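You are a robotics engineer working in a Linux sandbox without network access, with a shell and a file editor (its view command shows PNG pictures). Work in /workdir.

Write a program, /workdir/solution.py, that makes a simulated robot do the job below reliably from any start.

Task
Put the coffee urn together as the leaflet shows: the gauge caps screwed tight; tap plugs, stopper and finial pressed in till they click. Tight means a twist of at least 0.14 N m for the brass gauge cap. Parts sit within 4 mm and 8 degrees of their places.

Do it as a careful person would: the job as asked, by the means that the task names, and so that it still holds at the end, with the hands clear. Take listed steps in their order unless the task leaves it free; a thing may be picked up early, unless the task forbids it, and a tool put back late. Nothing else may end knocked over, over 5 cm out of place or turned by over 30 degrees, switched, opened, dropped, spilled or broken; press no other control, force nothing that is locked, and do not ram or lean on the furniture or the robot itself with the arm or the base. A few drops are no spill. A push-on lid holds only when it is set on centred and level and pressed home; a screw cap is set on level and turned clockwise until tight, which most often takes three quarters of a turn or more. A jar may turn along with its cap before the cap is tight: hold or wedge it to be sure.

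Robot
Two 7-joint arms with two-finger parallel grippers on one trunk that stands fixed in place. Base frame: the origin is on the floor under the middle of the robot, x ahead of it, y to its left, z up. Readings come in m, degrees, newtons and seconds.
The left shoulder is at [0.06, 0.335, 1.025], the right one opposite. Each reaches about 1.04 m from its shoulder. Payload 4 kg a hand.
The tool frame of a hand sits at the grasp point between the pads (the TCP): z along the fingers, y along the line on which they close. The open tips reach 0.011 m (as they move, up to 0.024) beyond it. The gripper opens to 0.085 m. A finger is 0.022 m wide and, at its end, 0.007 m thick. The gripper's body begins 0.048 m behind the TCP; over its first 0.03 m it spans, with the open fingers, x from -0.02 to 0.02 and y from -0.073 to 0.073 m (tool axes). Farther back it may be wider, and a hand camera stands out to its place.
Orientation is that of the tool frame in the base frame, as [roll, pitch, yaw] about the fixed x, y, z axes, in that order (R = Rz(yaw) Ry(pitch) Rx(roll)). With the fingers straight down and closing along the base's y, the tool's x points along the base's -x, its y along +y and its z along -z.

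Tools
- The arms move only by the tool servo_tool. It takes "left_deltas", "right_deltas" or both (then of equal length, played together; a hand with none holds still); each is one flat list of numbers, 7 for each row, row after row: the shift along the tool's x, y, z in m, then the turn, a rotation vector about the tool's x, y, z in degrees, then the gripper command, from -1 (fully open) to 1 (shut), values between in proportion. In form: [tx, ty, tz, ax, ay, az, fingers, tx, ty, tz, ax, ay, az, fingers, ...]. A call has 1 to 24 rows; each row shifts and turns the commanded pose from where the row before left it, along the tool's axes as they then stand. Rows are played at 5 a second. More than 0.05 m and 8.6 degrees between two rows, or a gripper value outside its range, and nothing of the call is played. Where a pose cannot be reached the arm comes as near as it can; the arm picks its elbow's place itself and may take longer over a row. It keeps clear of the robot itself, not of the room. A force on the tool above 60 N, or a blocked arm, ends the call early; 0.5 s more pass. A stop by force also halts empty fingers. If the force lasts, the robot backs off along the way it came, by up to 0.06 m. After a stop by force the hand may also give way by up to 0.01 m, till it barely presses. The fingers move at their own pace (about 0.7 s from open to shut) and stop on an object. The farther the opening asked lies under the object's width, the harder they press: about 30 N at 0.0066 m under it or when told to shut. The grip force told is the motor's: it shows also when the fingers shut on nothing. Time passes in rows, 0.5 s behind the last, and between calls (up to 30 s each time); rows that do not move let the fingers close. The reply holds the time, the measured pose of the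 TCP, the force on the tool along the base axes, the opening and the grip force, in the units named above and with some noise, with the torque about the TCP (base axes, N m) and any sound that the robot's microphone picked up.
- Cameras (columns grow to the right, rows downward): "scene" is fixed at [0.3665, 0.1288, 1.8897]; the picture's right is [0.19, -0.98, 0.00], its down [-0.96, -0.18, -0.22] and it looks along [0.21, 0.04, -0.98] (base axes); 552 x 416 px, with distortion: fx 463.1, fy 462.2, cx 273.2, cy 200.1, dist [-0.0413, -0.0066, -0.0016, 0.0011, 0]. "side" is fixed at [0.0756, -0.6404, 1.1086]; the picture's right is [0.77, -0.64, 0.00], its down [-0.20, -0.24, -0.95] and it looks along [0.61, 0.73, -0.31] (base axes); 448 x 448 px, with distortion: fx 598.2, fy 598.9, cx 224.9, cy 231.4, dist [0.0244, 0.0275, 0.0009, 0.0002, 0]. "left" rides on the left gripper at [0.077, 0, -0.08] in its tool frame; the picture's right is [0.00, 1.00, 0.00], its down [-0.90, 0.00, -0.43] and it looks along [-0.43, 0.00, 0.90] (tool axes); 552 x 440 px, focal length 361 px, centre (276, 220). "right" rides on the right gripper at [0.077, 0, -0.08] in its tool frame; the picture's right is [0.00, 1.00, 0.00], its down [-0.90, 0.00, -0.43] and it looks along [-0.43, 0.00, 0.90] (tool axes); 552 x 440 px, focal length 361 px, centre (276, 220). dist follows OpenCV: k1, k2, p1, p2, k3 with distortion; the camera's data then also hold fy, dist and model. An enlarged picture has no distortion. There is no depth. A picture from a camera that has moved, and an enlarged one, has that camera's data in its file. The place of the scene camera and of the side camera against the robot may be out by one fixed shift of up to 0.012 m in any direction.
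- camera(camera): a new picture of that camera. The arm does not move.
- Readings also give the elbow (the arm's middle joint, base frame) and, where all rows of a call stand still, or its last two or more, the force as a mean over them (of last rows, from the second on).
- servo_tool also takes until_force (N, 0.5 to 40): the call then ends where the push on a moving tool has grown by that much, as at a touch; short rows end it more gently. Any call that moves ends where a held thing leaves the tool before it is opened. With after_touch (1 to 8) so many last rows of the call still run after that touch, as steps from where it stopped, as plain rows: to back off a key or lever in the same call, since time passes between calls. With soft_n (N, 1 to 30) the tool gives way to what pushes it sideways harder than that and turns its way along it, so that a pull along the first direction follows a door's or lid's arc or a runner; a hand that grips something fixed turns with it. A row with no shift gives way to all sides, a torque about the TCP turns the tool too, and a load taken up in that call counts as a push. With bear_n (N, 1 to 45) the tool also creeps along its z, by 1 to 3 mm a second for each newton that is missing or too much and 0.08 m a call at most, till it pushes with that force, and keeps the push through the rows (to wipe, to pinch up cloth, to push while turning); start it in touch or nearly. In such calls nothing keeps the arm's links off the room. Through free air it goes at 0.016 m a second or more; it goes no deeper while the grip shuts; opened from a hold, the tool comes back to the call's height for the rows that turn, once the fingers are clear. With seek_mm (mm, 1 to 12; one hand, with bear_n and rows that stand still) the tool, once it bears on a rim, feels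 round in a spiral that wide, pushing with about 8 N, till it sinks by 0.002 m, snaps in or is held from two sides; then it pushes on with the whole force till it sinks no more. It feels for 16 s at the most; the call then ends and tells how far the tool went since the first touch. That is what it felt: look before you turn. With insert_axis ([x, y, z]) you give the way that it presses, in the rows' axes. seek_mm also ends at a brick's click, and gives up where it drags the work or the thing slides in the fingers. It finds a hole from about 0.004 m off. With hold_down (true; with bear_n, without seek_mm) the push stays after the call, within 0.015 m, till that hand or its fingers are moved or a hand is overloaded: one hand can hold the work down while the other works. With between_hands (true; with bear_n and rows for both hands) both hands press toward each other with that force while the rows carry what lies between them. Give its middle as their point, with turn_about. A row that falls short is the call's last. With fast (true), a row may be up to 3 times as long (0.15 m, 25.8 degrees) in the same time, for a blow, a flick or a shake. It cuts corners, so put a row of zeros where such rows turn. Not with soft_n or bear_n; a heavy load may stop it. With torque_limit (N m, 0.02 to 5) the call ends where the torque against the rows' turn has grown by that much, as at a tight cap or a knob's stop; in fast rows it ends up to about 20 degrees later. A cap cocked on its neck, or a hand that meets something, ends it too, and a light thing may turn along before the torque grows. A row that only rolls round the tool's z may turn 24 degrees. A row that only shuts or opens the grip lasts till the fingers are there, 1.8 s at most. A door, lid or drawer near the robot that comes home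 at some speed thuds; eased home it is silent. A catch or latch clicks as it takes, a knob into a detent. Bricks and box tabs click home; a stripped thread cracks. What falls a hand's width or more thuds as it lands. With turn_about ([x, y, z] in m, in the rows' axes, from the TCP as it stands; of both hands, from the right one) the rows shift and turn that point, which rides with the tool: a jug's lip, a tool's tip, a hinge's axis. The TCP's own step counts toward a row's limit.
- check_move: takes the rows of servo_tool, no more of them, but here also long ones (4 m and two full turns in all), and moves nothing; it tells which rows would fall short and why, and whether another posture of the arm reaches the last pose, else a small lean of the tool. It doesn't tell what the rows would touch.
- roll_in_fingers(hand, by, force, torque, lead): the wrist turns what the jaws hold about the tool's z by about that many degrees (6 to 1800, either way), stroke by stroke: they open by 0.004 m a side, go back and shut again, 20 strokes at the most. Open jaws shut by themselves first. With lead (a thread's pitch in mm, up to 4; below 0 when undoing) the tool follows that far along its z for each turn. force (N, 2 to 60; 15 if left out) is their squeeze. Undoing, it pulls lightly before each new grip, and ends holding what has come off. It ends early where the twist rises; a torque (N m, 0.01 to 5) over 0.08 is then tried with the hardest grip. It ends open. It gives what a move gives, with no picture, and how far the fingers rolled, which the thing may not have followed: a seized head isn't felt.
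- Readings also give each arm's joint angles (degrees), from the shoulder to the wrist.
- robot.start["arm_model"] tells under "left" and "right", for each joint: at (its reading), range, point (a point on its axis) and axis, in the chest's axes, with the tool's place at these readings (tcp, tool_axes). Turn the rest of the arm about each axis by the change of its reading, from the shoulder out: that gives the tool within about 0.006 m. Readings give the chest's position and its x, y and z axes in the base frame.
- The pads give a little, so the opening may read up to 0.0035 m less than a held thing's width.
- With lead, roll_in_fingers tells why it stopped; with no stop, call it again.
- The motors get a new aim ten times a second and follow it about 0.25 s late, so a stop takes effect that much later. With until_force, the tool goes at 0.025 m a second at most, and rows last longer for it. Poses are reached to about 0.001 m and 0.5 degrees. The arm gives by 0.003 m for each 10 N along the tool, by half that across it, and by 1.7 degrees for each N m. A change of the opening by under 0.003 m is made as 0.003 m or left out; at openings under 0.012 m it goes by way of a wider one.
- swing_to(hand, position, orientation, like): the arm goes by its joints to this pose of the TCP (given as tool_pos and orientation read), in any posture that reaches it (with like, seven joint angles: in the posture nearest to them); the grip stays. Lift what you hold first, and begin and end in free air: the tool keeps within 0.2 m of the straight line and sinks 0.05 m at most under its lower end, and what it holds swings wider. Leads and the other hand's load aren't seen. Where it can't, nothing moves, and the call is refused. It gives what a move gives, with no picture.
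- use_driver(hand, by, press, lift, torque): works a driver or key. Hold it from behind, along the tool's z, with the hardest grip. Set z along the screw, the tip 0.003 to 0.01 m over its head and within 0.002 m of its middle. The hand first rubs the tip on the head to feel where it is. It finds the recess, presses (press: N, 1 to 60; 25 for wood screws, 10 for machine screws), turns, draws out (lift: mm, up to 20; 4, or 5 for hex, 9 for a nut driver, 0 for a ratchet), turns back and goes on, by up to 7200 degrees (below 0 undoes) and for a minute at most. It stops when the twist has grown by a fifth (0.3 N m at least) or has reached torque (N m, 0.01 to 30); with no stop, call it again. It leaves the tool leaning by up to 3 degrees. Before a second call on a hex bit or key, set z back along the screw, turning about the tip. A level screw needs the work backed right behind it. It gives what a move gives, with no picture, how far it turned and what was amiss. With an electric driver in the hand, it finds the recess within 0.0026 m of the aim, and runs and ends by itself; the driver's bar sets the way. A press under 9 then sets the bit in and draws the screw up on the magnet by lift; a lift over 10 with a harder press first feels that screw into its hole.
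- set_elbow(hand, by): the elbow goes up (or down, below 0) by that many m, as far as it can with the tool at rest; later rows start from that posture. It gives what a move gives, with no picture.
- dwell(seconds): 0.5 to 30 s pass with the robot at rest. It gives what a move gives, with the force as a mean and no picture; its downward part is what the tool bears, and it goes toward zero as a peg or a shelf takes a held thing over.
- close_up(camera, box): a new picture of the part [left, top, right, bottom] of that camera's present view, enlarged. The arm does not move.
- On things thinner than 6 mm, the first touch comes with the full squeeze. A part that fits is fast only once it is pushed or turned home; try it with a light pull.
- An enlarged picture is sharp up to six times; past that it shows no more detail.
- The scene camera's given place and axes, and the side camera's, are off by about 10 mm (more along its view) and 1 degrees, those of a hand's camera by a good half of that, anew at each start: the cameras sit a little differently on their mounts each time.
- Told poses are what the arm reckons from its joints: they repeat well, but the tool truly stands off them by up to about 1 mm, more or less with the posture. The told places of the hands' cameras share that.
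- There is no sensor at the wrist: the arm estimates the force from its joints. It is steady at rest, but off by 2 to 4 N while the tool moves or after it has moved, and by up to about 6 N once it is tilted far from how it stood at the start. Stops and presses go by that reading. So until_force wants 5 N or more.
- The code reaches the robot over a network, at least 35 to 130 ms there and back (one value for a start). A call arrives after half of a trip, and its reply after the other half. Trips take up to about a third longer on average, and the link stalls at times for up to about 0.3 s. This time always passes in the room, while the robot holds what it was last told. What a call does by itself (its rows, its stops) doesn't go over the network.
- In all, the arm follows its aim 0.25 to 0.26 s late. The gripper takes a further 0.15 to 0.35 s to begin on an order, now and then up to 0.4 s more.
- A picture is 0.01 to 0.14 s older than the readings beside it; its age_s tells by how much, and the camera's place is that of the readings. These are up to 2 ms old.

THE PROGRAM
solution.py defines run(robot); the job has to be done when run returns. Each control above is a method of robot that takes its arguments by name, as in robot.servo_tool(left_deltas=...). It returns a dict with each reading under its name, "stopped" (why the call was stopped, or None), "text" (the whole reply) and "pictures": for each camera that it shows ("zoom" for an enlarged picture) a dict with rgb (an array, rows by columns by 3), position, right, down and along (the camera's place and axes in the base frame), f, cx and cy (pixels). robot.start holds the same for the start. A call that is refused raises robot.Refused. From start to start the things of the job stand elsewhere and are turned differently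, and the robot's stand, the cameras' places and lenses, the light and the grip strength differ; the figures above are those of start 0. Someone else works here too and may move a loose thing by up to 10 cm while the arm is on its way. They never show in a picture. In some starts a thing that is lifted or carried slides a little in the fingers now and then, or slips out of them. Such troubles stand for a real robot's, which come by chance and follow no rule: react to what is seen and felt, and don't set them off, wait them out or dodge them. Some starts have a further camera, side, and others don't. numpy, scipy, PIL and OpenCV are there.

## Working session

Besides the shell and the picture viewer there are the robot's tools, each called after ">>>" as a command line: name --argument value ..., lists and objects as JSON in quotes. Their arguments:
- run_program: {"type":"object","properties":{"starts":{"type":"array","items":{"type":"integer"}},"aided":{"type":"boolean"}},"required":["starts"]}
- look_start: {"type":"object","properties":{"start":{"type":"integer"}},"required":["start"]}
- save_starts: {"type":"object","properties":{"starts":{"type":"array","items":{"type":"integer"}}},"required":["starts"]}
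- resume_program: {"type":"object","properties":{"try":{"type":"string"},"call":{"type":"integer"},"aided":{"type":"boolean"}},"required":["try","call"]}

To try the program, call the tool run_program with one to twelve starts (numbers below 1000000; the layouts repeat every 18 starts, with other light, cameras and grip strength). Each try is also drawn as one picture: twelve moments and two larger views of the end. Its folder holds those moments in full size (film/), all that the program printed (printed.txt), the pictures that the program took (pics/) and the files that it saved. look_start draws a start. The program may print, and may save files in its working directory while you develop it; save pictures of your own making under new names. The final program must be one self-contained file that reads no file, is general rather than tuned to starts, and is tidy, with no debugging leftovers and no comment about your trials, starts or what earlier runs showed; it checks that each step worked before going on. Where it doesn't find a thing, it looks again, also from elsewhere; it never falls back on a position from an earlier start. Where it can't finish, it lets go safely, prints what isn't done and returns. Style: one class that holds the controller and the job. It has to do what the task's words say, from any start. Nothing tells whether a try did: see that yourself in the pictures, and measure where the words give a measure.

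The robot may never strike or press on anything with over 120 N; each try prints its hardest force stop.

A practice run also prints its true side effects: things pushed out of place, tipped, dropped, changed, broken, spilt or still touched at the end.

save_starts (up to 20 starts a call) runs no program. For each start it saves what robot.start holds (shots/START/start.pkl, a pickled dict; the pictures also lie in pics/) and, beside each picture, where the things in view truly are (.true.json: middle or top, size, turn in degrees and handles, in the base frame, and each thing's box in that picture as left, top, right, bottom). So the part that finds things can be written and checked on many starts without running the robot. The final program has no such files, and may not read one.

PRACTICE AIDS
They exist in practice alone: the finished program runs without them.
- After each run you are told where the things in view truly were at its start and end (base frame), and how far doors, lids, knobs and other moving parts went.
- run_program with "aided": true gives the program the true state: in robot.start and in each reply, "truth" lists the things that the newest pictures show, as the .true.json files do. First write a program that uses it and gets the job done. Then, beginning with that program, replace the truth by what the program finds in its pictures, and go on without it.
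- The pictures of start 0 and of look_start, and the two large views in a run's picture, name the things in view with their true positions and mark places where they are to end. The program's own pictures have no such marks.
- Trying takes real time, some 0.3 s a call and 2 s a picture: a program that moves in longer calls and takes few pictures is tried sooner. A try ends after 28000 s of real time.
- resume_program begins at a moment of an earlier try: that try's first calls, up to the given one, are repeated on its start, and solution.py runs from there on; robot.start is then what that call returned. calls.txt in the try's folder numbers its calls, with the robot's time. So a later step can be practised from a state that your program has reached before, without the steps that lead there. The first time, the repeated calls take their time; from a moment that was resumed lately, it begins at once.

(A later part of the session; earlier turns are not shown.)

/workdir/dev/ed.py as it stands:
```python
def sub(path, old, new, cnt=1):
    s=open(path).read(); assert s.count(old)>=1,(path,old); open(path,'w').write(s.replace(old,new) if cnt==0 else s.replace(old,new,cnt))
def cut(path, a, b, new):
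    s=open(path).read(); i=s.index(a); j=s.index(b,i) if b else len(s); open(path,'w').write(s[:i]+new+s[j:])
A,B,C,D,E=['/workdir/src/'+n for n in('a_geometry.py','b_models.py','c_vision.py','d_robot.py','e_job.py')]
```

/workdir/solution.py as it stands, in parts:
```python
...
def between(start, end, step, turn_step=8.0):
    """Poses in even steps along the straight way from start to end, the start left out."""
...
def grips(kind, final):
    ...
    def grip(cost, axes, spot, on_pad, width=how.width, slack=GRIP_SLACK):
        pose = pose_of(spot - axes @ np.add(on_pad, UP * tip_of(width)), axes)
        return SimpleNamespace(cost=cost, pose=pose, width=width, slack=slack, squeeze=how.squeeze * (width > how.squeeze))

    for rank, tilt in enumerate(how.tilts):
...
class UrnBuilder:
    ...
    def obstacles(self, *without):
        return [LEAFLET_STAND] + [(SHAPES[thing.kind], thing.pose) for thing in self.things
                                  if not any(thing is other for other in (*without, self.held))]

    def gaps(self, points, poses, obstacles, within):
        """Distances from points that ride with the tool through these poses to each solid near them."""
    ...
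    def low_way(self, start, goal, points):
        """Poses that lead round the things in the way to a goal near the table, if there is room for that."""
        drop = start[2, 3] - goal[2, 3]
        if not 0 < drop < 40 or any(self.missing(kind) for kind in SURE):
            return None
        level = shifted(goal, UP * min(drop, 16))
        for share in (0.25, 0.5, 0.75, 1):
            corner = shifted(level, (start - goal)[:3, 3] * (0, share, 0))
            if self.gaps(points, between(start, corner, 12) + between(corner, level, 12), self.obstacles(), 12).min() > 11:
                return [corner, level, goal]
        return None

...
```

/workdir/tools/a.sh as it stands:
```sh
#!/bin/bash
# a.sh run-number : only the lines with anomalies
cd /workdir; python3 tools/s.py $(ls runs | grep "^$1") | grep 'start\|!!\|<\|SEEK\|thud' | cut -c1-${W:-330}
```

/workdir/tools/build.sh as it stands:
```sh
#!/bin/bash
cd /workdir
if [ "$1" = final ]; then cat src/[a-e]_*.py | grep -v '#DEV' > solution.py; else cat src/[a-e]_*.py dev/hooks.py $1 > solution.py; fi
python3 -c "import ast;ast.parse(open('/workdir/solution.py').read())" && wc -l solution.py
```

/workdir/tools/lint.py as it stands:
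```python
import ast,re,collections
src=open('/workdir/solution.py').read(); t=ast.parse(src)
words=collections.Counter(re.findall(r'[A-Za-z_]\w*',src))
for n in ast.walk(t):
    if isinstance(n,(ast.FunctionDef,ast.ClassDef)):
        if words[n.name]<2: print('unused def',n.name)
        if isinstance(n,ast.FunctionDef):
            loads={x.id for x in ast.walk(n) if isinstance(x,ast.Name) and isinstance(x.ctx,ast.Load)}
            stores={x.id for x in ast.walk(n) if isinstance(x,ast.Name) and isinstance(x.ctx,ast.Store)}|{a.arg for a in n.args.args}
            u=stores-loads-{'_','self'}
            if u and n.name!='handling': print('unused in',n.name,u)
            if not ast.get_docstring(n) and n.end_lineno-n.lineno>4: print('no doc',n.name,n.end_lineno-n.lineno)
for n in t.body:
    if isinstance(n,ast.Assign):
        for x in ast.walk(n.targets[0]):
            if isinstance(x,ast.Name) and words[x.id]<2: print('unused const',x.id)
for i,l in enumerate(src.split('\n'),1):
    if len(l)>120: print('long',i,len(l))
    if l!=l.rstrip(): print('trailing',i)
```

```bash
cd /workdir && cat > /tmp/e1.py <<'EOF'
exec(open('/workdir/dev/ed.py').read())
sub(B, """        return SimpleNamespace(cost=cost, pose=pose, width=width, slack=slack, squeeze=how.squeeze * (width > how.squeeze))
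""", """        squeeze = how.squeeze if width > how.squeeze else 0
        return SimpleNamespace(cost=cost, pose=pose, width=width, slack=slack, squeeze=squeeze)
""")
sub(D, """            if self.gaps(points, between(start, corner, 12) + between(corner, level, 12), self.obstacles(), 12).min() > 11:
""", """            poses = between(start, corner, 12) + between(corner, level, 12)
            if self.gaps(points, poses, self.obstacles(), 12).min() > 11:
""")
EOF
python3 /tmp/e1.py && tools/build.sh final && python3 tools/lint.py; tools/build.sh; cp -r src /tmp/src_ctx12a; tail -5 solution.py
```

```text
1875 solution.py
no doc pose_of 5
unused def run
no doc residuals 5
unused def __init__
no doc __init__ 14
unused in prepare {'_attempt'}
unused in withdraw {'_attempt'}
1953 solution.py
        try: b.build()
        except (Exception,KeyboardInterrupt): print(traceback.format_exc())
        print('spent',{k:(v[0],round(v[1])) for k,v in b.spent.items()},round(time.time()-t),'cpu',round(time.process_time()))
        pickle.dump([{**{k:v for k,v in vars(v).items() if k not in('tone','smooth','fields','hues','gripper','rgb')},'png':cv2.imencode('.png',v.rgb)[1]} for v in b.views],open('log.pkl','wb'))
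    print(*[l[:200] for l in open('out.txt').read().split('\n') if l and not l.startswith(('#','  '))][-12:],sep='\n')
```

>>> run_program --starts '[155,156,157,158,159,160,161]'

```text
start 155: the program ran to its end; ended at 1699 s after 995 calls; force stops 0; side effects: none; picture: runs/061_start155/film.png
truly, at the start (base frame, m): inner coffee pot middle [0.774, 0.278, 0.78], turned -87.0 degrees; brass filter basket middle [0.699, 0.459, 0.75], turned -83.0 degrees; water spreader middle [0.566, 0.482, 0.733], turned -101.0 degrees; domed urn lid middle [0.831, -0.251, 0.765], turned -114.0 degrees; urn drip tray middle [0.544, 0.32, 0.73], turned -79.0 degrees; black drip grid middle [0.651, 0.293, 0.734], turned -90.0 degrees; gauge glass middle [0.648, -0.155, 0.777], turned -94.0 degrees; orange gauge seal middle [0.553, -0.051, 0.724], turned -108.0 degrees; gauge glass middle [0.644, -0.202, 0.777], turned -94.0 degrees; orange gauge seal middle [0.553, -0.098, 0.724], turned -72.0 degrees; brass finial middle [0.738, -0.122, 0.738], turned -57.0 degrees; brass gauge cap middle [0.645, -0.064, 0.734], turned -103.0 degrees; blue tap plug middle [0.641, -0.252, 0.748], turned -94.0 degrees; brass gauge cap middle [0.563, -0.153, 0.734], turned -120.0 degrees; red tap plug middle [0.636, -0.307, 0.748], turned -94.0 degrees; black filler stopper middle [0.537, -0.267, 0.734], turned -51.0 degrees
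truly, at the end (base frame, m): inner coffee pot middle [0.716, 0.11, 0.87], turned -102.0 degrees; brass filter basket middle [0.717, 0.113, 0.915], turned -114.0 degrees; water spreader middle [0.566, 0.482, 0.733], turned -101.0 degrees; domed urn lid middle [0.831, -0.251, 0.765], turned -114.0 degrees; urn drip tray middle [0.566, 0.11, 0.734], turned -90.0 degrees; black drip grid middle [0.567, 0.109, 0.742], turned -90.0 degrees; gauge glass middle [0.622, 0.07, 0.875], turned -76.0 degrees; orange gauge seal middle [0.623, 0.15, 0.919], turned -105.0 degrees; gauge glass middle [0.624, 0.15, 0.875], turned -59.0 degrees; orange gauge seal middle [0.623, 0.07, 0.919], turned -46.0 degrees; brass finial middle [0.738, -0.122, 0.738], turned -57.0 degrees; brass gauge cap middle [0.623, 0.07, 0.92], turned -104.0 degrees; blue tap plug middle [0.567, 0.15, 0.831], turned -90.0 degrees; brass gauge cap middle [0.623, 0.15, 0.92], turned -90.0 degrees; red tap plug middle [0.567, 0.07, 0.831], turned -91.0 degrees; black filler stopper middle [0.717, 0.011, 0.908], turned 54.0 degrees
Trying again: there is no room to take the basket.
Trying again: there is no room to take the basket.
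Trying again: there is no room to take the basket.
Trying again: there is no room to take the basket.
Trying again: there is no room to take the basket.
Trying again: there is no room to take the basket.
Trying again: there is no room to take the basket.
Trying again: there is no room to take the basket.
Trying again: there is no room to take the basket.
Traceback (most recent call last):
KeyboardInterrupt: time cap
spent {'servo_tool': (355, 248), 'swing_to': (24, 37), 'check_move': (168, 100), 'camera': (217, 102), 'close_up': (227, 120), 'roll_in_fingers': (4, 95)} 1502 cpu 705

start 156: the program ran to its end; ended at 882 s after 523 calls; force stops 0; side effects: none; picture: runs/061_start156/film.png
truly, at the start (base frame, m): inner coffee pot middle [0.775, 0.284, 0.78], turned -91.0 degrees; brass filter basket middle [0.77, 0.466, 0.75], turned -93.0 degrees; water spreader middle [0.615, 0.43, 0.733], turned -79.0 degrees; domed urn lid middle [0.794, -0.211, 0.765], turned -80.0 degrees; urn drip tray middle [0.553, 0.291, 0.73], turned -90.0 degrees; black drip grid middle [0.64, 0.283, 0.734], turned -88.0 degrees; gauge glass middle [0.647, -0.065, 0.777], turned -89.0 degrees; orange gauge seal middle [0.531, -0.036, 0.724], turned -80.0 degrees; gauge glass middle [0.648, -0.112, 0.777], turned -89.0 degrees; orange gauge seal middle [0.561, -0.089, 0.724], turned -88.0 degrees; brass finial middle [0.732, -0.036, 0.738], turned -79.0 degrees; brass gauge cap middle [0.581, -0.136, 0.734], turned -104.0 degrees; blue tap plug middle [0.649, -0.162, 0.748], turned -89.0 degrees; brass gauge cap middle [0.586, -0.196, 0.734], turned -111.0 degrees; red tap plug middle [0.651, -0.218, 0.748], turned -89.0 degrees; black filler stopper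 middle [0.54, -0.319, 0.734], turned -127.0 degrees
truly, at the end (base frame, m): inner coffee pot middle [0.716, 0.11, 0.87], turned -107.0 degrees; brass filter basket middle [0.717, 0.11, 0.915], turned -122.0 degrees; water spreader middle [0.717, 0.11, 0.936], turned -109.0 degrees; domed urn lid middle [0.717, 0.111, 0.955], turned -65.0 degrees; urn drip tray middle [0.566, 0.109, 0.734], turned -90.0 degrees; black drip grid middle [0.566, 0.108, 0.742], turned -90.0 degrees; gauge glass middle [0.623, 0.07, 0.875], turned -90.0 degrees; orange gauge seal middle [0.622, 0.15, 0.919], turned -60.0 degrees; gauge glass middle [0.623, 0.15, 0.875], turned -59.0 degrees; orange gauge seal middle [0.623, 0.07, 0.919], turned -61.0 degrees; brass finial middle [0.717, 0.111, 1.009], turned -95.0 degrees; brass gauge cap middle [0.623, 0.07, 0.92], turned -74.0 degrees; blue tap plug middle [0.567, 0.15, 0.831], turned -89.0 degrees; brass gauge cap middle [0.623, 0.15, 0.92], turned -81.0 degrees; red tap plug middle [0.567, 0.07, 0.831], turned -90.0 degrees; black filler stopper middle [0.717, 0.011, 0.908], turned -97.0 degrees
Trying again: the tray is not where it was.
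The coffee urn is put together.
spent {'servo_tool': (287, 213), 'swing_to': (13, 14), 'check_move': (69, 17), 'camera': (130, 65), 'close_up': (20, 18), 'roll_in_fingers': (4, 99)} 620 cpu 102

start 157: the program ran to its end; ended at 908 s after 518 calls; force stops 0; side effects: none; picture: runs/061_start157/film.png
truly, at the start (base frame, m): inner coffee pot middle [0.766, 0.303, 0.78], turned -89.0 degrees; brass filter basket middle [0.712, 0.493, 0.75], turned -87.0 degrees; water spreader middle [0.566, 0.493, 0.733], turned -77.0 degrees; domed urn lid middle [0.87, -0.114, 0.765], turned -90.0 degrees; urn drip tray middle [0.534, 0.325, 0.73], turned -94.0 degrees; black drip grid middle [0.63, 0.299, 0.734], turned -90.0 degrees; gauge glass middle [0.631, -0.081, 0.777], turned -96.0 degrees; orange gauge seal middle [0.541, -0.054, 0.724], turned -121.0 degrees; gauge glass middle [0.626, -0.127, 0.777], turned -96.0 degrees; orange gauge seal middle [0.561, -0.109, 0.724], turned -115.0 degrees; brass finial middle [0.707, -0.105, 0.738], turned -84.0 degrees; brass gauge cap middle [0.547, -0.16, 0.734], turned -81.0 degrees; blue tap plug middle [0.621, -0.177, 0.748], turned -96.0 degrees; brass gauge cap middle [0.521, -0.22, 0.734], turned -103.0 degrees; red tap plug middle [0.616, -0.233, 0.748], turned -96.0 degrees; black filler stopper middle [0.556, -0.326, 0.734], turned -73.0 degrees
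truly, at the end (base frame, m): inner coffee pot middle [0.717, 0.111, 0.87], turned -105.0 degrees; brass filter basket middle [0.716, 0.109, 0.915], turned -118.0 degrees; water spreader middle [0.716, 0.11, 0.936], turned -108.0 degrees; domed urn lid middle [0.717, 0.11, 0.955], turned -76.0 degrees; urn drip tray middle [0.566, 0.11, 0.734], turned -90.0 degrees; black drip grid middle [0.567, 0.11, 0.742], turned -90.0 degrees; gauge glass middle [0.623, 0.15, 0.875], turned -75.0 degrees; orange gauge seal middle [0.622, 0.15, 0.919], turned -106.0 degrees; gauge glass middle [0.623, 0.07, 0.875], turned -90.0 degrees; orange gauge seal middle [0.622, 0.07, 0.919], turned -120.0 degrees; brass finial middle [0.717, 0.11, 1.009], turned -72.0 degrees; brass gauge cap middle [0.623, 0.15, 0.92], turned -51.0 degrees; blue tap plug middle [0.567, 0.15, 0.831], turned -90.0 degrees; brass gauge cap middle [0.623, 0.07, 0.92], turned -104.0 degrees; red tap plug middle [0.567, 0.07, 0.831], turned -90.0 degrees; black filler stopper middle [0.717, 0.011, 0.908], turned -43.0 degrees
Trying again: the tray is not where it was.
The coffee urn is put together.
spent {'servo_tool': (284, 211), 'swing_to': (13, 15), 'check_move': (69, 17), 'camera': (130, 66), 'close_up': (18, 16), 'roll_in_fingers': (4, 95)} 608 cpu 100

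start 158: the program ran to its end; ended at 914 s after 531 calls; force stops 0; side effects: none; picture: runs/061_start158/film.png
truly, at the start (base frame, m): inner coffee pot middle [0.762, 0.295, 0.78], turned -90.0 degrees; brass filter basket middle [0.752, 0.499, 0.75], turned -68.0 degrees; water spreader middle [0.549, 0.443, 0.733], turned -76.0 degrees; domed urn lid middle [0.891, -0.103, 0.765], turned -94.0 degrees; urn drip tray middle [0.542, 0.287, 0.73], turned -83.0 degrees; black drip grid middle [0.637, 0.289, 0.734], turned -90.0 degrees; gauge glass middle [0.643, -0.128, 0.777], turned -89.0 degrees; orange gauge seal middle [0.527, -0.039, 0.724], turned -84.0 degrees; gauge glass middle [0.644, -0.175, 0.777], turned -89.0 degrees; orange gauge seal middle [0.621, -0.056, 0.724], turned -87.0 degrees; brass finial middle [0.722, -0.106, 0.738], turned -95.0 degrees; brass gauge cap middle [0.587, -0.164, 0.734], turned -102.0 degrees; blue tap plug middle [0.644, -0.225, 0.748], turned -89.0 degrees; brass gauge cap middle [0.563, -0.223, 0.734], turned -106.0 degrees; red tap plug middle [0.645, -0.281, 0.748], turned -89.0 degrees; black filler stopper middle [0.525, -0.293, 0.734], turned -124.0 degrees
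truly, at the end (base frame, m): inner coffee pot middle [0.716, 0.11, 0.87], turned -106.0 degrees; brass filter basket middle [0.717, 0.11, 0.915], turned -99.0 degrees; water spreader middle [0.718, 0.11, 0.936], turned -106.0 degrees; domed urn lid middle [0.717, 0.111, 0.955], turned -70.0 degrees; urn drip tray middle [0.566, 0.11, 0.734], turned -90.0 degrees; black drip grid middle [0.567, 0.11, 0.742], turned -90.0 degrees; gauge glass middle [0.623, 0.069, 0.875], turned -71.0 degrees; orange gauge seal middle [0.622, 0.15, 0.919], turned -60.0 degrees; gauge glass middle [0.623, 0.15, 0.875], turned -60.0 degrees; orange gauge seal middle [0.623, 0.069, 0.919], turned -100.0 degrees; brass finial middle [0.717, 0.111, 1.009], turned -79.0 degrees; brass gauge cap middle [0.623, 0.07, 0.92], turned -87.0 degrees; blue tap plug middle [0.567, 0.15, 0.831], turned -90.0 degrees; brass gauge cap middle [0.623, 0.15, 0.92], turned -76.0 degrees; red tap plug middle [0.567, 0.07, 0.831], turned -89.0 degrees; black filler stopper middle [0.717, 0.011, 0.908], turned -3.0 degrees
Trying again: the seal has slipped out of the fingers.
The coffee urn is put together.
spent {'servo_tool': (294, 238), 'swing_to': (13, 16), 'check_move': (68, 17), 'camera': (130, 66), 'close_up': (22, 15), 'roll_in_fingers': (4, 94)} 620 cpu 92

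start 159: the program ran to its end; ended at 951 s after 534 calls; force stops 0; side effects: none; picture: runs/061_start159/film.png
truly, at the start (base frame, m): inner coffee pot middle [0.762, 0.296, 0.78], turned -89.0 degrees; brass filter basket middle [0.718, 0.487, 0.75], turned -88.0 degrees; water spreader middle [0.587, 0.495, 0.733], turned -108.0 degrees; domed urn lid middle [0.851, -0.157, 0.765], turned -94.0 degrees; urn drip tray middle [0.534, 0.289, 0.73], turned -89.0 degrees; black drip grid middle [0.631, 0.282, 0.734], turned -95.0 degrees; gauge glass middle [0.652, -0.136, 0.777], turned -91.0 degrees; orange gauge seal middle [0.559, -0.052, 0.724], turned -97.0 degrees; gauge glass middle [0.652, -0.183, 0.777], turned -91.0 degrees; orange gauge seal middle [0.508, -0.052, 0.724], turned -81.0 degrees; brass finial middle [0.726, -0.089, 0.738], turned -55.0 degrees; brass gauge cap middle [0.608, -0.061, 0.734], turned -73.0 degrees; blue tap plug middle [0.651, -0.233, 0.748], turned -91.0 degrees; brass gauge cap middle [0.589, -0.175, 0.734], turned -110.0 degrees; red tap plug middle [0.65, -0.289, 0.748], turned -91.0 degrees; black filler stopper middle [0.521, -0.273, 0.734], turned -113.0 degrees
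truly, at the end (base frame, m): inner coffee pot middle [0.718, 0.11, 0.87], turned -105.0 degrees; brass filter basket middle [0.716, 0.11, 0.915], turned -132.0 degrees; water spreader middle [0.717, 0.11, 0.936], turned -138.0 degrees; domed urn lid middle [0.717, 0.11, 0.955], turned -75.0 degrees; urn drip tray middle [0.566, 0.11, 0.734], turned -90.0 degrees; black drip grid middle [0.567, 0.111, 0.742], turned -90.0 degrees; gauge glass middle [0.623, 0.069, 0.875], turned -74.0 degrees; orange gauge seal middle [0.623, 0.149, 0.919], turned -89.0 degrees; gauge glass middle [0.623, 0.15, 0.875], turned -60.0 degrees; orange gauge seal middle [0.623, 0.07, 0.919], turned -59.0 degrees; brass finial middle [0.717, 0.11, 1.009], turned -41.0 degrees; brass gauge cap middle [0.623, 0.07, 0.92], turned -74.0 degrees; blue tap plug middle [0.567, 0.15, 0.831], turned -90.0 degrees; brass gauge cap middle [0.623, 0.15, 0.92], turned -89.0 degrees; red tap plug middle [0.567, 0.07, 0.831], turned -90.0 degrees; black filler stopper middle [0.717, 0.011, 0.908], turned 6.0 degrees
Trying again: the seal is not where it was.
Trying again: the spreader is not where it was.
The coffee urn is put together.
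spent {'servo_tool': (295, 256), 'swing_to': (13, 16), 'check_move': (70, 19), 'camera': (131, 71), 'close_up': (21, 15), 'roll_in_fingers': (4, 96)} 651 cpu 92

start 160: the program ran to its end; ended at 981 s after 562 calls; force stops 0; side effects: none; picture: runs/061_start160/film.png
truly, at the start (base frame, m): inner coffee pot middle [0.777, 0.278, 0.78], turned -91.0 degrees; brass filter basket middle [0.712, 0.458, 0.75], turned -118.0 degrees; water spreader middle [0.546, 0.477, 0.733], turned -91.0 degrees; domed urn lid middle [0.886, -0.196, 0.765], turned -122.0 degrees; urn drip tray middle [0.552, 0.32, 0.73], turned -92.0 degrees; black drip grid middle [0.648, 0.277, 0.734], turned -83.0 degrees; gauge glass middle [0.615, -0.112, 0.777], turned -84.0 degrees; orange gauge seal middle [0.563, -0.036, 0.724], turned -108.0 degrees; gauge glass middle [0.619, -0.159, 0.777], turned -84.0 degrees; orange gauge seal middle [0.539, -0.118, 0.724], turned -111.0 degrees; brass finial middle [0.86, -0.037, 0.738], turned -114.0 degrees; brass gauge cap middle [0.647, -0.054, 0.734], turned -90.0 degrees; blue tap plug middle [0.624, -0.209, 0.748], turned -84.0 degrees; brass gauge cap middle [0.541, -0.173, 0.734], turned -74.0 degrees; red tap plug middle [0.63, -0.264, 0.748], turned -84.0 degrees; black filler stopper middle [0.545, -0.24, 0.734], turned -81.0 degrees
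truly, at the end (base frame, m): inner coffee pot middle [0.717, 0.11, 0.87], turned -107.0 degrees; brass filter basket middle [0.717, 0.109, 0.915], turned -147.0 degrees; water spreader middle [0.717, 0.11, 0.936], turned -121.0 degrees; domed urn lid middle [0.716, 0.11, 0.955], turned -107.0 degrees; urn drip tray middle [0.566, 0.109, 0.734], turned -90.0 degrees; black drip grid middle [0.566, 0.109, 0.742], turned -89.0 degrees; gauge glass middle [0.623, 0.15, 0.875], turned -60.0 degrees; orange gauge seal middle [0.623, 0.15, 0.919], turned -104.0 degrees; gauge glass middle [0.623, 0.069, 0.875], turned -76.0 degrees; orange gauge seal middle [0.623, 0.07, 0.919], turned -121.0 degrees; brass finial middle [0.716, 0.11, 1.009], turned -103.0 degrees; brass gauge cap middle [0.623, 0.07, 0.92], turned -90.0 degrees; blue tap plug middle [0.567, 0.15, 0.831], turned -90.0 degrees; brass gauge cap middle [0.623, 0.15, 0.92], turned -43.0 degrees; red tap plug middle [0.567, 0.07, 0.831], turned -91.0 degrees; black filler stopper middle [0.717, 0.011, 0.908], turned 26.0 degrees
Trying again: the seal got stuck on the end of the glass.
Trying again: the seal has to be taken anew.
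Trying again: the spreader is not where it was.
The coffee urn is put together.
spent {'servo_tool': (312, 246), 'swing_to': (13, 17), 'check_move': (72, 19), 'camera': (135, 72), 'close_up': (26, 18), 'roll_in_fingers': (4, 95)} 644 cpu 94

start 161: the program ran to its end; ended at 850 s after 507 calls; force stops 0; side effects: none; picture: runs/061_start161/film.png
truly, at the start (base frame, m): inner coffee pot middle [0.778, 0.317, 0.78], turned -91.0 degrees; brass filter basket middle [0.716, 0.493, 0.75], turned -61.0 degrees; water spreader middle [0.554, 0.478, 0.733], turned -76.0 degrees; domed urn lid middle [0.843, -0.197, 0.765], turned -110.0 degrees; urn drip tray middle [0.542, 0.325, 0.73], turned -88.0 degrees; black drip grid middle [0.643, 0.31, 0.734], turned -90.0 degrees; gauge glass middle [0.644, -0.06, 0.777], turned -89.0 degrees; orange gauge seal middle [0.596, -0.133, 0.724], turned -88.0 degrees; gauge glass middle [0.645, -0.107, 0.777], turned -89.0 degrees; orange gauge seal middle [0.583, -0.041, 0.724], turned -83.0 degrees; brass finial middle [0.707, -0.066, 0.738], turned -97.0 degrees; brass gauge cap middle [0.551, -0.138, 0.734], turned -97.0 degrees; blue tap plug middle [0.646, -0.157, 0.748], turned -89.0 degrees; brass gauge cap middle [0.561, -0.2, 0.734], turned -113.0 degrees; red tap plug middle [0.647, -0.213, 0.748], turned -89.0 degrees; black filler stopper middle [0.661, -0.293, 0.734], turned -103.0 degrees
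truly, at the end (base frame, m): inner coffee pot middle [0.717, 0.11, 0.87], turned -107.0 degrees; brass filter basket middle [0.717, 0.109, 0.915], turned -108.0 degrees; water spreader middle [0.717, 0.11, 0.936], turned -107.0 degrees; domed urn lid middle [0.717, 0.11, 0.955], turned -95.0 degrees; urn drip tray middle [0.566, 0.11, 0.734], turned -90.0 degrees; black drip grid middle [0.567, 0.11, 0.742], turned -90.0 degrees; gauge glass middle [0.623, 0.069, 0.875], turned -89.0 degrees; orange gauge seal middle [0.623, 0.069, 0.919], turned -30.0 degrees; gauge glass middle [0.622, 0.149, 0.875], turned -60.0 degrees; orange gauge seal middle [0.623, 0.149, 0.919], turned -77.0 degrees; brass finial middle [0.717, 0.11, 1.009], turned -99.0 degrees; brass gauge cap middle [0.623, 0.07, 0.92], turned -63.0 degrees; blue tap plug middle [0.567, 0.15, 0.831], turned -89.0 degrees; brass gauge cap middle [0.623, 0.15, 0.92], turned -83.0 degrees; red tap plug middle [0.567, 0.07, 0.831], turned -90.0 degrees; black filler stopper middle [0.717, 0.011, 0.908], turned -28.0 degrees
The coffee urn is put together.
spent {'servo_tool': (282, 205), 'swing_to': (13, 15), 'check_move': (65, 15), 'camera': (126, 64), 'close_up': (17, 14), 'roll_in_fingers': (4, 89)} 571 cpu 87
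```

```bash
cd /workdir; tools/a.sh 061 | cut -c1-220 | head -80; python3 tools/s.py 061_start155
```

```text
061_start155 B0.70
p124 basket l c1 T30 b0.77 g0.64 <slid [-0.4 5.7 -4.0] 5.36> g0.67 g0.67 h0.3 B0.70 S[0.6 3.0 -0.1] 0.72 0.76 !! Trying again: the basket does not sit as it should. !! Trying again: there is no room to take the basket. !
061_start156 B0.71
p33 tray l c11 T0 b0.00 !! Trying again: the tray is not where it was. B0.71
p123 basket l c1 T30 b0.78 g0.63 <slid [0.3 -0.8 1.8] 1.65> g0.67 g0.68 h0.3 B0.74 S[-0.1 0.7 -0.2] 0.77 0.76
p144 finial r c2 T45 b0.78 g0.77 g0.74 B0.60 g0.72 B0.64 h0.9 *snap S[-0.3 0.1 -0.1] 0.81 0.57 !! The coffee urn is put together.
061_start157 B0.67
p31 tray l c12 T0 b0.00 !! Trying again: the tray is not where it was. B0.67
p121 basket l c1 T30 b0.78 g0.70 <slid [0.6 -3.8 -3.7] 3.00> g0.74 g0.72 h-0.1 B0.62 S[-0.6 -1.1 0.1] 0.76 0.76
p142 finial r c1 T35 b0.79 g0.80 g0.77 B0.71 g0.74 B0.70 h1.1 *snap S[0.4 1.1 1.2] 0.86 0.65 !! The coffee urn is put together.
061_start158 B0.69
p72 seal r c11 T22 b0.82 <#226 the held thing left the tool> !! Trying again: the seal has slipped out of the fingers.
p139 lid r c2 T45 b0.50 g0.62 g0.63 g0.64 h4.0 SEEK h-1.1 S[-1.9 -0.2 -0.2] 0.68 0.67
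p146 finial r c1 T35 b0.79 g0.81 g0.74 B0.64 g0.69 B0.65 h0.5 *snap S[1.2 0.2 -1.0] 0.84 0.69 !! The coffee urn is put together.
061_start159 B0.65
p78 seal r c10 T22 b0.00 !! Trying again: the seal is not where it was.
p122 basket l c1 T30 b0.76 g0.69 <slid [0.8 -2.4 -0.6] 1.40> g0.71 g0.71 h2.4 B0.64 S[-0.4 0.5 0.1] 0.73 0.76
p129 spreader l c8 T20 b0.25 !! Trying again: the spreader is not where it was.
p132 spreader l c8 T20 b0.25 g0.35 <slid [-3.1 0.0 -1.3] 0.19> g0.71 B0.69 g0.75 B0.71 h1.4 B0.73 S[-0.4 0.1 0] 0.46 0.66
p139 lid r c1 T35 b0.54 g0.58 g0.64 g0.65 h5.4 SEEK h0.2 S[-0.1 0.3 2.1] 0.72 0.67
p146 finial r c1 T35 b0.81 g0.77 g0.80 B0.67 g0.81 B0.69 h2.6 *snap S[0.2 0 1.2] 0.85 0.64 !! The coffee urn is put together.
061_start160 B0.67
p79 seal r c11 T22 b0.82 g0.77 g0.61 B0.60 g0.65 B0.64 h0.0 <! 18.00> !! Trying again: the seal got stuck on the end of the glass. <! set down 0.00 22.03> !! Trying again: the seal has to be taken anew.
p131 basket l c1 T30 b0.78 g0.64 <slid [1.3 -0.4 1.5] 1.41> g0.72 g0.73 h0.2 B0.70 S[-0.1 -0.7 0] 0.77 0.75
p138 spreader l c8 T20 b0.25 !! Trying again: the spreader is not where it was.
p141 spreader l c8 T20 b0.26 g0.44 <slid [-2.3 -0.0 0.4] 0.06> g0.71 B0.73 g0.76 B0.72 h1.4 B0.72 S[-0.4 0 0] 0.49 0.66
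p155 finial r c2 T45 b0.82 g0.82 g0.74 B0.61 g0.74 B0.58 h1.5 *snap S[-0.8 0.2 0.9] 0.83 0.60 !! The coffee urn is put together.
061_start161 B0.68
p109 pot l c4 T30 b0.70 g0.56 <slid [0.2 -0.7 -1.9] 0.73> g0.54 g0.60 h-1.1 B0.72 S[0.5 0.6 0.3] 0.65 0.62
p116 basket l c1 T30 b0.76 g0.65 g0.66 <slid [0.1 -1.0 -2.8] 1.35> g0.69 h0.5 B0.66 S[-0.3 -0.5 0.2] 0.75 0.75
p123 spreader l c8 T20 b0.60 g0.64 <slid [-0.1 0.1 -5.4] 0.37> g0.73 B0.71 g0.75 B0.73 h1.6 B0.71 S[-0.1 0.8 0] 0.48 0.73
p137 finial r c1 T35 b0.79 g0.72 g0.67 B0.62 g0.67 B0.65 h1.2 *snap S[0.2 0.1 0] 0.80 0.68 !! The coffee urn is put together.
061_start155 B0.70
p32 tray l c10 T0 b0.72 g0.65 g0.74 g0.73 h-0.5 B0.70 S[-150.8 -0.5 4.5] 0.67
p38 grid l c14 T50 b0.80 g0.93 g0.90 B0.68 g0.90 B0.63 h0.8
p45 blue plug r c4 T45 b0.62 g0.78 g0.60 B0.64 g0.61 B0.61 h4.8 *snap S[0.6 -0.8 -1.0] 0.68 0.53
p53 red plug r c2 T45 b0.56 g0.76 g0.64 B0.64 g0.67 h3.6 *snap S[0.4 1.0 -1.0] 0.66 0.58
p61 glass r c8 T35 b0.46 g0.56 g0.63 B0.71 g0.66 B0.70 h0.3 S[0.6 0.1 -0.1] 0.57 0.30
p70 glass r c8 T35 b0.52 g0.65 g0.60 B0.62 g0.57 B0.62 h0.5 S[-0.1 0.6 3.0] 0.56 0.36
p78 seal r c11 T30 b0.82 g0.56 g0.63 B0.67 g0.63 B0.65 h0.0 S[0.5 -0.3 1.0] 0.78 0.70
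p86 seal r c10 T22 b0.81 g0.66 g0.66 B0.68 g0.67 B0.66 h0.0 S[0.7 -0.5 7.0] 0.68 0.79
p93 cap r c1 T25 b0.74 g0.66 g0.63 B0.71 g0.66 B0.70 h-0.0 S[0.1 1.0 0.1] 0.71 0.69 B0.78 r920.0 r143.0
p101 cap r c2 T25 b0.66 g0.65 g0.64 B0.66 g0.63 B0.64 h0.0 S[0 0.3 1.0] 0.69 0.65 B0.75 r920.0 r143.0
p109 stopper r c11 T40 b0.60 g0.57 g0.54 B0.71 g0.54 B0.73 h0.7 *snap S[0.6 -0.1 -1.1] 0.65 0.69 B0.72
p117 pot l c4 T30 b0.61 g0.53 g0.53 g0.56 h-0.2 B0.72 S[-0.8 0.4 0.4] 0.63 0.64
p124 basket l c1 T30 b0.77 g0.64 <slid [-0.4 5.7 -4.0] 5.36> g0.67 g0.67 h0.3 B0.70 S[0.6 3.0 -0.1] 0.72 0.76 !! Trying again: the basket does not sit as it should. !! Trying again: there is no room to take the basket. !! Trying again: there is no room to take the basket. !! Trying again: there is no room to take the basket. !! Trying again: there is no room to take the basket. !! Trying again: there is no room to take the basket. !! Trying again: there is no room to take the basket. !! Trying again: there is no room to take the basket. !! Trying again: there is no room to take the basket. !! Trying again: there is no room to take the basket. !! Trying again: there is no room to take the basket. !! Trying again: there is no room to take the basket. !! Trying again: there is no room to take the basket. !! Trying again: there is no room to take the basket. !! Trying again: there is no room to take the basket. !! Trying again: there is no room to take the basket. !! Trying again: there is no room to take the basket. !! Trying again: there is no room to take the basket. !! KeyboardInterrupt: time cap
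```

```bash
cd /workdir && grep -n "basket" runs/061_start155/out.txt | cut -c1-260 | head -50; ls runs/061_start155
```

```text
23:   confirm basket [698.3 459.9 718.8] 0.74 0.68 () 
504:   pick basket left 1.13 20.50 15.00 150.00
533:   seated basket [0.6 3.0 -0.1] 0.72 0.76 
534:Trying again: the basket does not sit as it should.
538:   lead basket [710.2 183.1 950.7] 0.50 
540:   lead basket [677.6 193.3 917.8] 0.40 
542:   lead basket [723.9 197.2 909.6] 0.21 
544:   lead basket [647.6 165.7 926.0] 0.35 
548:   examined basket [716.5 114.0 916.4] 179.08 (0.00 0.62) True 
552:   examined basket [731.5 114.8 913.0] 159.71 (0.30 0.53) False 
556:   examined basket [726.1 116.8 909.4] 164.89 (0.16 0.49) False 
560:   lead basket [716.4 110.4 924.7] 0.76 
562:   lead basket [725.4 100.5 741.1] 0.40 
564:   lead basket [728.2 67.2 883.9] 0.64 
566:   lead basket [715.6 157.6 837.7] 0.55 
568:   lead basket [725.9 153.4 951.2] 0.79 
570:   lead basket [745.3 84.0 951.2] 0.82 
574:   examined basket [718.7 116.1 930.0] 160.89 (0.51 0.74) True 
575:Trying again: there is no room to take the basket.
579:   lead basket [716.4 110.4 924.7] 0.78 
581:   lead basket [728.2 100.4 741.2] 0.45 
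583:   lead basket [728.8 67.4 888.5] 0.64 
585:   lead basket [717.8 157.3 838.0] 0.56 
587:   lead basket [729.1 151.9 947.5] 0.80 
589:   lead basket [749.1 89.3 943.3] 0.81 
593:   examined basket [718.9 116.1 929.7] 160.79 (0.51 0.73) True 
594:Trying again: there is no room to take the basket.
598:   lead basket [716.4 110.4 924.7] 0.78 
600:   lead basket [725.3 100.4 741.1] 0.40 
602:   lead basket [727.8 67.0 884.1] 0.63 
604:   lead basket [716.3 157.9 833.6] 0.53 
606:   lead basket [727.0 153.7 947.2] 0.77 
608:   lead basket [744.7 83.6 951.4] 0.82 
612:   examined basket [718.9 116.1 929.6] 160.74 (0.50 0.75) True 
613:Trying again: there is no room to take the basket.
617:   lead basket [730.1 197.5 913.5] 0.58 
619:   lead basket [685.6 189.7 909.6] 0.59 
621:   lead basket [770.3 175.6 909.6] 0.59 
625:   examined basket [702.8 113.2 879.9] 174.87 (0.00 0.45) False 
629:   examined basket [718.1 123.5 923.2] 160.39 (0.45 0.37) False 
633:   examined basket [698.0 109.8 876.5] 162.53 (0.00 0.47) False 
641:   lead basket [749.5 28.4 912.9] 0.51 
643:   lead basket [709.9 5.7 939.9] 0.58 
647:   examined basket [733.0 6.7 926.2] 150.46 (0.52 0.01) True 
651:   examined basket [706.5 118.1 892.1] 170.79 (0.00 0.41) False 
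659:   lead basket [655.0 181.2 912.3] 0.60 
663:   examined basket [649.5 199.1 895.8] 139.20 (0.60 0.00) False 
667:   lead basket [716.4 110.4 924.7] 0.74 
669:   lead basket [680.5 140.0 885.9] 0.57 
671:   lead basket [703.4 140.3 740.3] 0.29 
calls.txt
film
film.png
log.pkl
out.txt
pics
printed.txt
solution.py
```

```bash
cd /workdir && sed -n 500,536p runs/061_start155/out.txt | cut -c1-260; python3 tools/pv.py 061_start155 124:131 c=3 s=0.8
```

```text
   pic 122 #412
   seated pot [-0.8 0.4 0.4] 0.63 0.64 
#414 t=733 l [570.4 389.2 1096.5] e[1.6 0.4 1.0][0.2 0.2 -0.3] F[0.5 -2.5 -1.0] w=85.3 g=0.0 j=[-32,9,-26,96,1,46,7] 
   pic 123 #415
   pick basket left 1.13 20.50 15.00 150.00
#417 t=736 l [679.9 502.2 835.1] e[-0.3 0.1 -0.1][-0.1 -0.1 0.1] F[-0.9 -0.9 0.7] w=20.3 g=0.2 j=[-20,42,-6,97,16,12,-14] 
   pic 124 #418
   before [0.2 -0.5 0.3] 0.77 
#419 t=737 l [680.6 501.4 821.2] e[0.2 -0.3 0.7][-0.1 -0.1 0.1] F[-0.7 -1.5 -0.2] w=20.3 g=0.0 j=[-19,44,-5,97,16,10,-14] 
#420 t=739 l [680.9 502.2 794.9] e[0.5 0.5 -0.6][0.4 -0.1 -0.4] F[-1.2 -1.1 -0.8] w=20.3 g=0.0 j=[-18,46,-3,98,16,6,-14] 
#421 t=740 l [681.0 502.2 795.2]  F[-1.2 -1.3 -0.2] w=4.3 g=27.6 j=[-18,46,-3,98,16,6,-14] 
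#422 t=742 l [680.4 501.3 835.6] e[-0.0 -0.4 0.1][-0.4 0.4 0.3] F[-0.8 -1.6 -1.2] w=4.3 g=27.4 j=[-20,42,-6,96,15,13,-13] 
   pic 125 #423
   grip 0.64 
   slid [-0.4 5.7 -4.0] 5.36
   place 3.46 -15.00
#425 t=748 l [720.5 156.7 1027.0] e[-1.9 -0.7 -0.7][-0.2 -0.4 -0.2] F[-0.6 -1.8 -2.7] w=4.1 g=27.2 j=[-2,34,-25,75,13,42,-7] 
   pic 126 #426
   grip 0.67 
#427 t=750 l [721.5 157.1 1010.8] e[-0.6 -0.2 0.0][0.0 0.3 -0.0] F[1.3 -2.5 0.2] w=4.1 g=27.6 j=[-2,35,-24,76,13,40,-7] 
   pic 127 #428
   grip 0.67 
#429 t=752 l [722.5 158.3 1008.9] e[0.4 0.9 0.2][0.2 -0.2 -0.1] F[1.0 -2.4 -0.6] w=4.1 g=27.9 j=[-2,35,-24,77,13,39,-7] 
#430 t=753 l [722.5 157.1 996.3] e[0.4 -0.3 -0.4][0.2 -0.2 -0.1] F[-0.5 -1.0 -2.7] w=4.1 g=27.5 j=[-2,36,-24,78,14,37,-7] 
#431 t=755 l [721.8 157.2 976.6] e[-0.3 -0.2 -0.1][-0.2 0.3 0.4] F[-1.5 -1.4 -2.3] w=4.1 g=27.5 j=[-2,37,-23,80,14,35,-8] 
#432 t=756 l [721.8 156.5 960.0] e[-0.3 -0.9 1.8][-0.1 0.1 -0.1] F[0.6 -1.4 1.8] w=4.1 g=27.9 j=[-2,38,-23,81,14,32,-8] 
   height 0.34 
#433 t=758 l [721.6 156.3 959.5]  F[0.2 -2.2 2.2] w=20.9 g=0.1 j=[-2,38,-23,82,14,32,-8] 
#434 t=760 l [721.5 156.9 1000.8] e[-0.1 0.6 -0.7][0.0 0.0 0.0] F[-0.8 -0.8 -1.7] w=20.9 g=0.1 j=[-2,36,-24,77,13,38,-7] 
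   pic 128 #435
   base urn [-0.2 -0.2 0.1] -0.37 0.70
#436 t=762 l [615.9 187.8 1015.2] e[-0.5 0.2 -0.6][0.0 0.0 0.0] F[-0.2 -2.4 0.0] w=20.9 g=0.0 j=[-12,22,-30,98,9,31,-5] 
   pic 129 #437
   seated basket [0.6 3.0 -0.1] 0.72 0.76 
Trying again: the basket does not sit as it should.
#439 t=765 l [568.9 388.9 1095.6] e[0.1 0.1 0.1][0.2 -0.0 -0.2] F[-1.5 -2.1 -0.9] w=85.3 g=0.1 j=[-31,9,-25,96,0,46,7] 
   pic 130 #440
```

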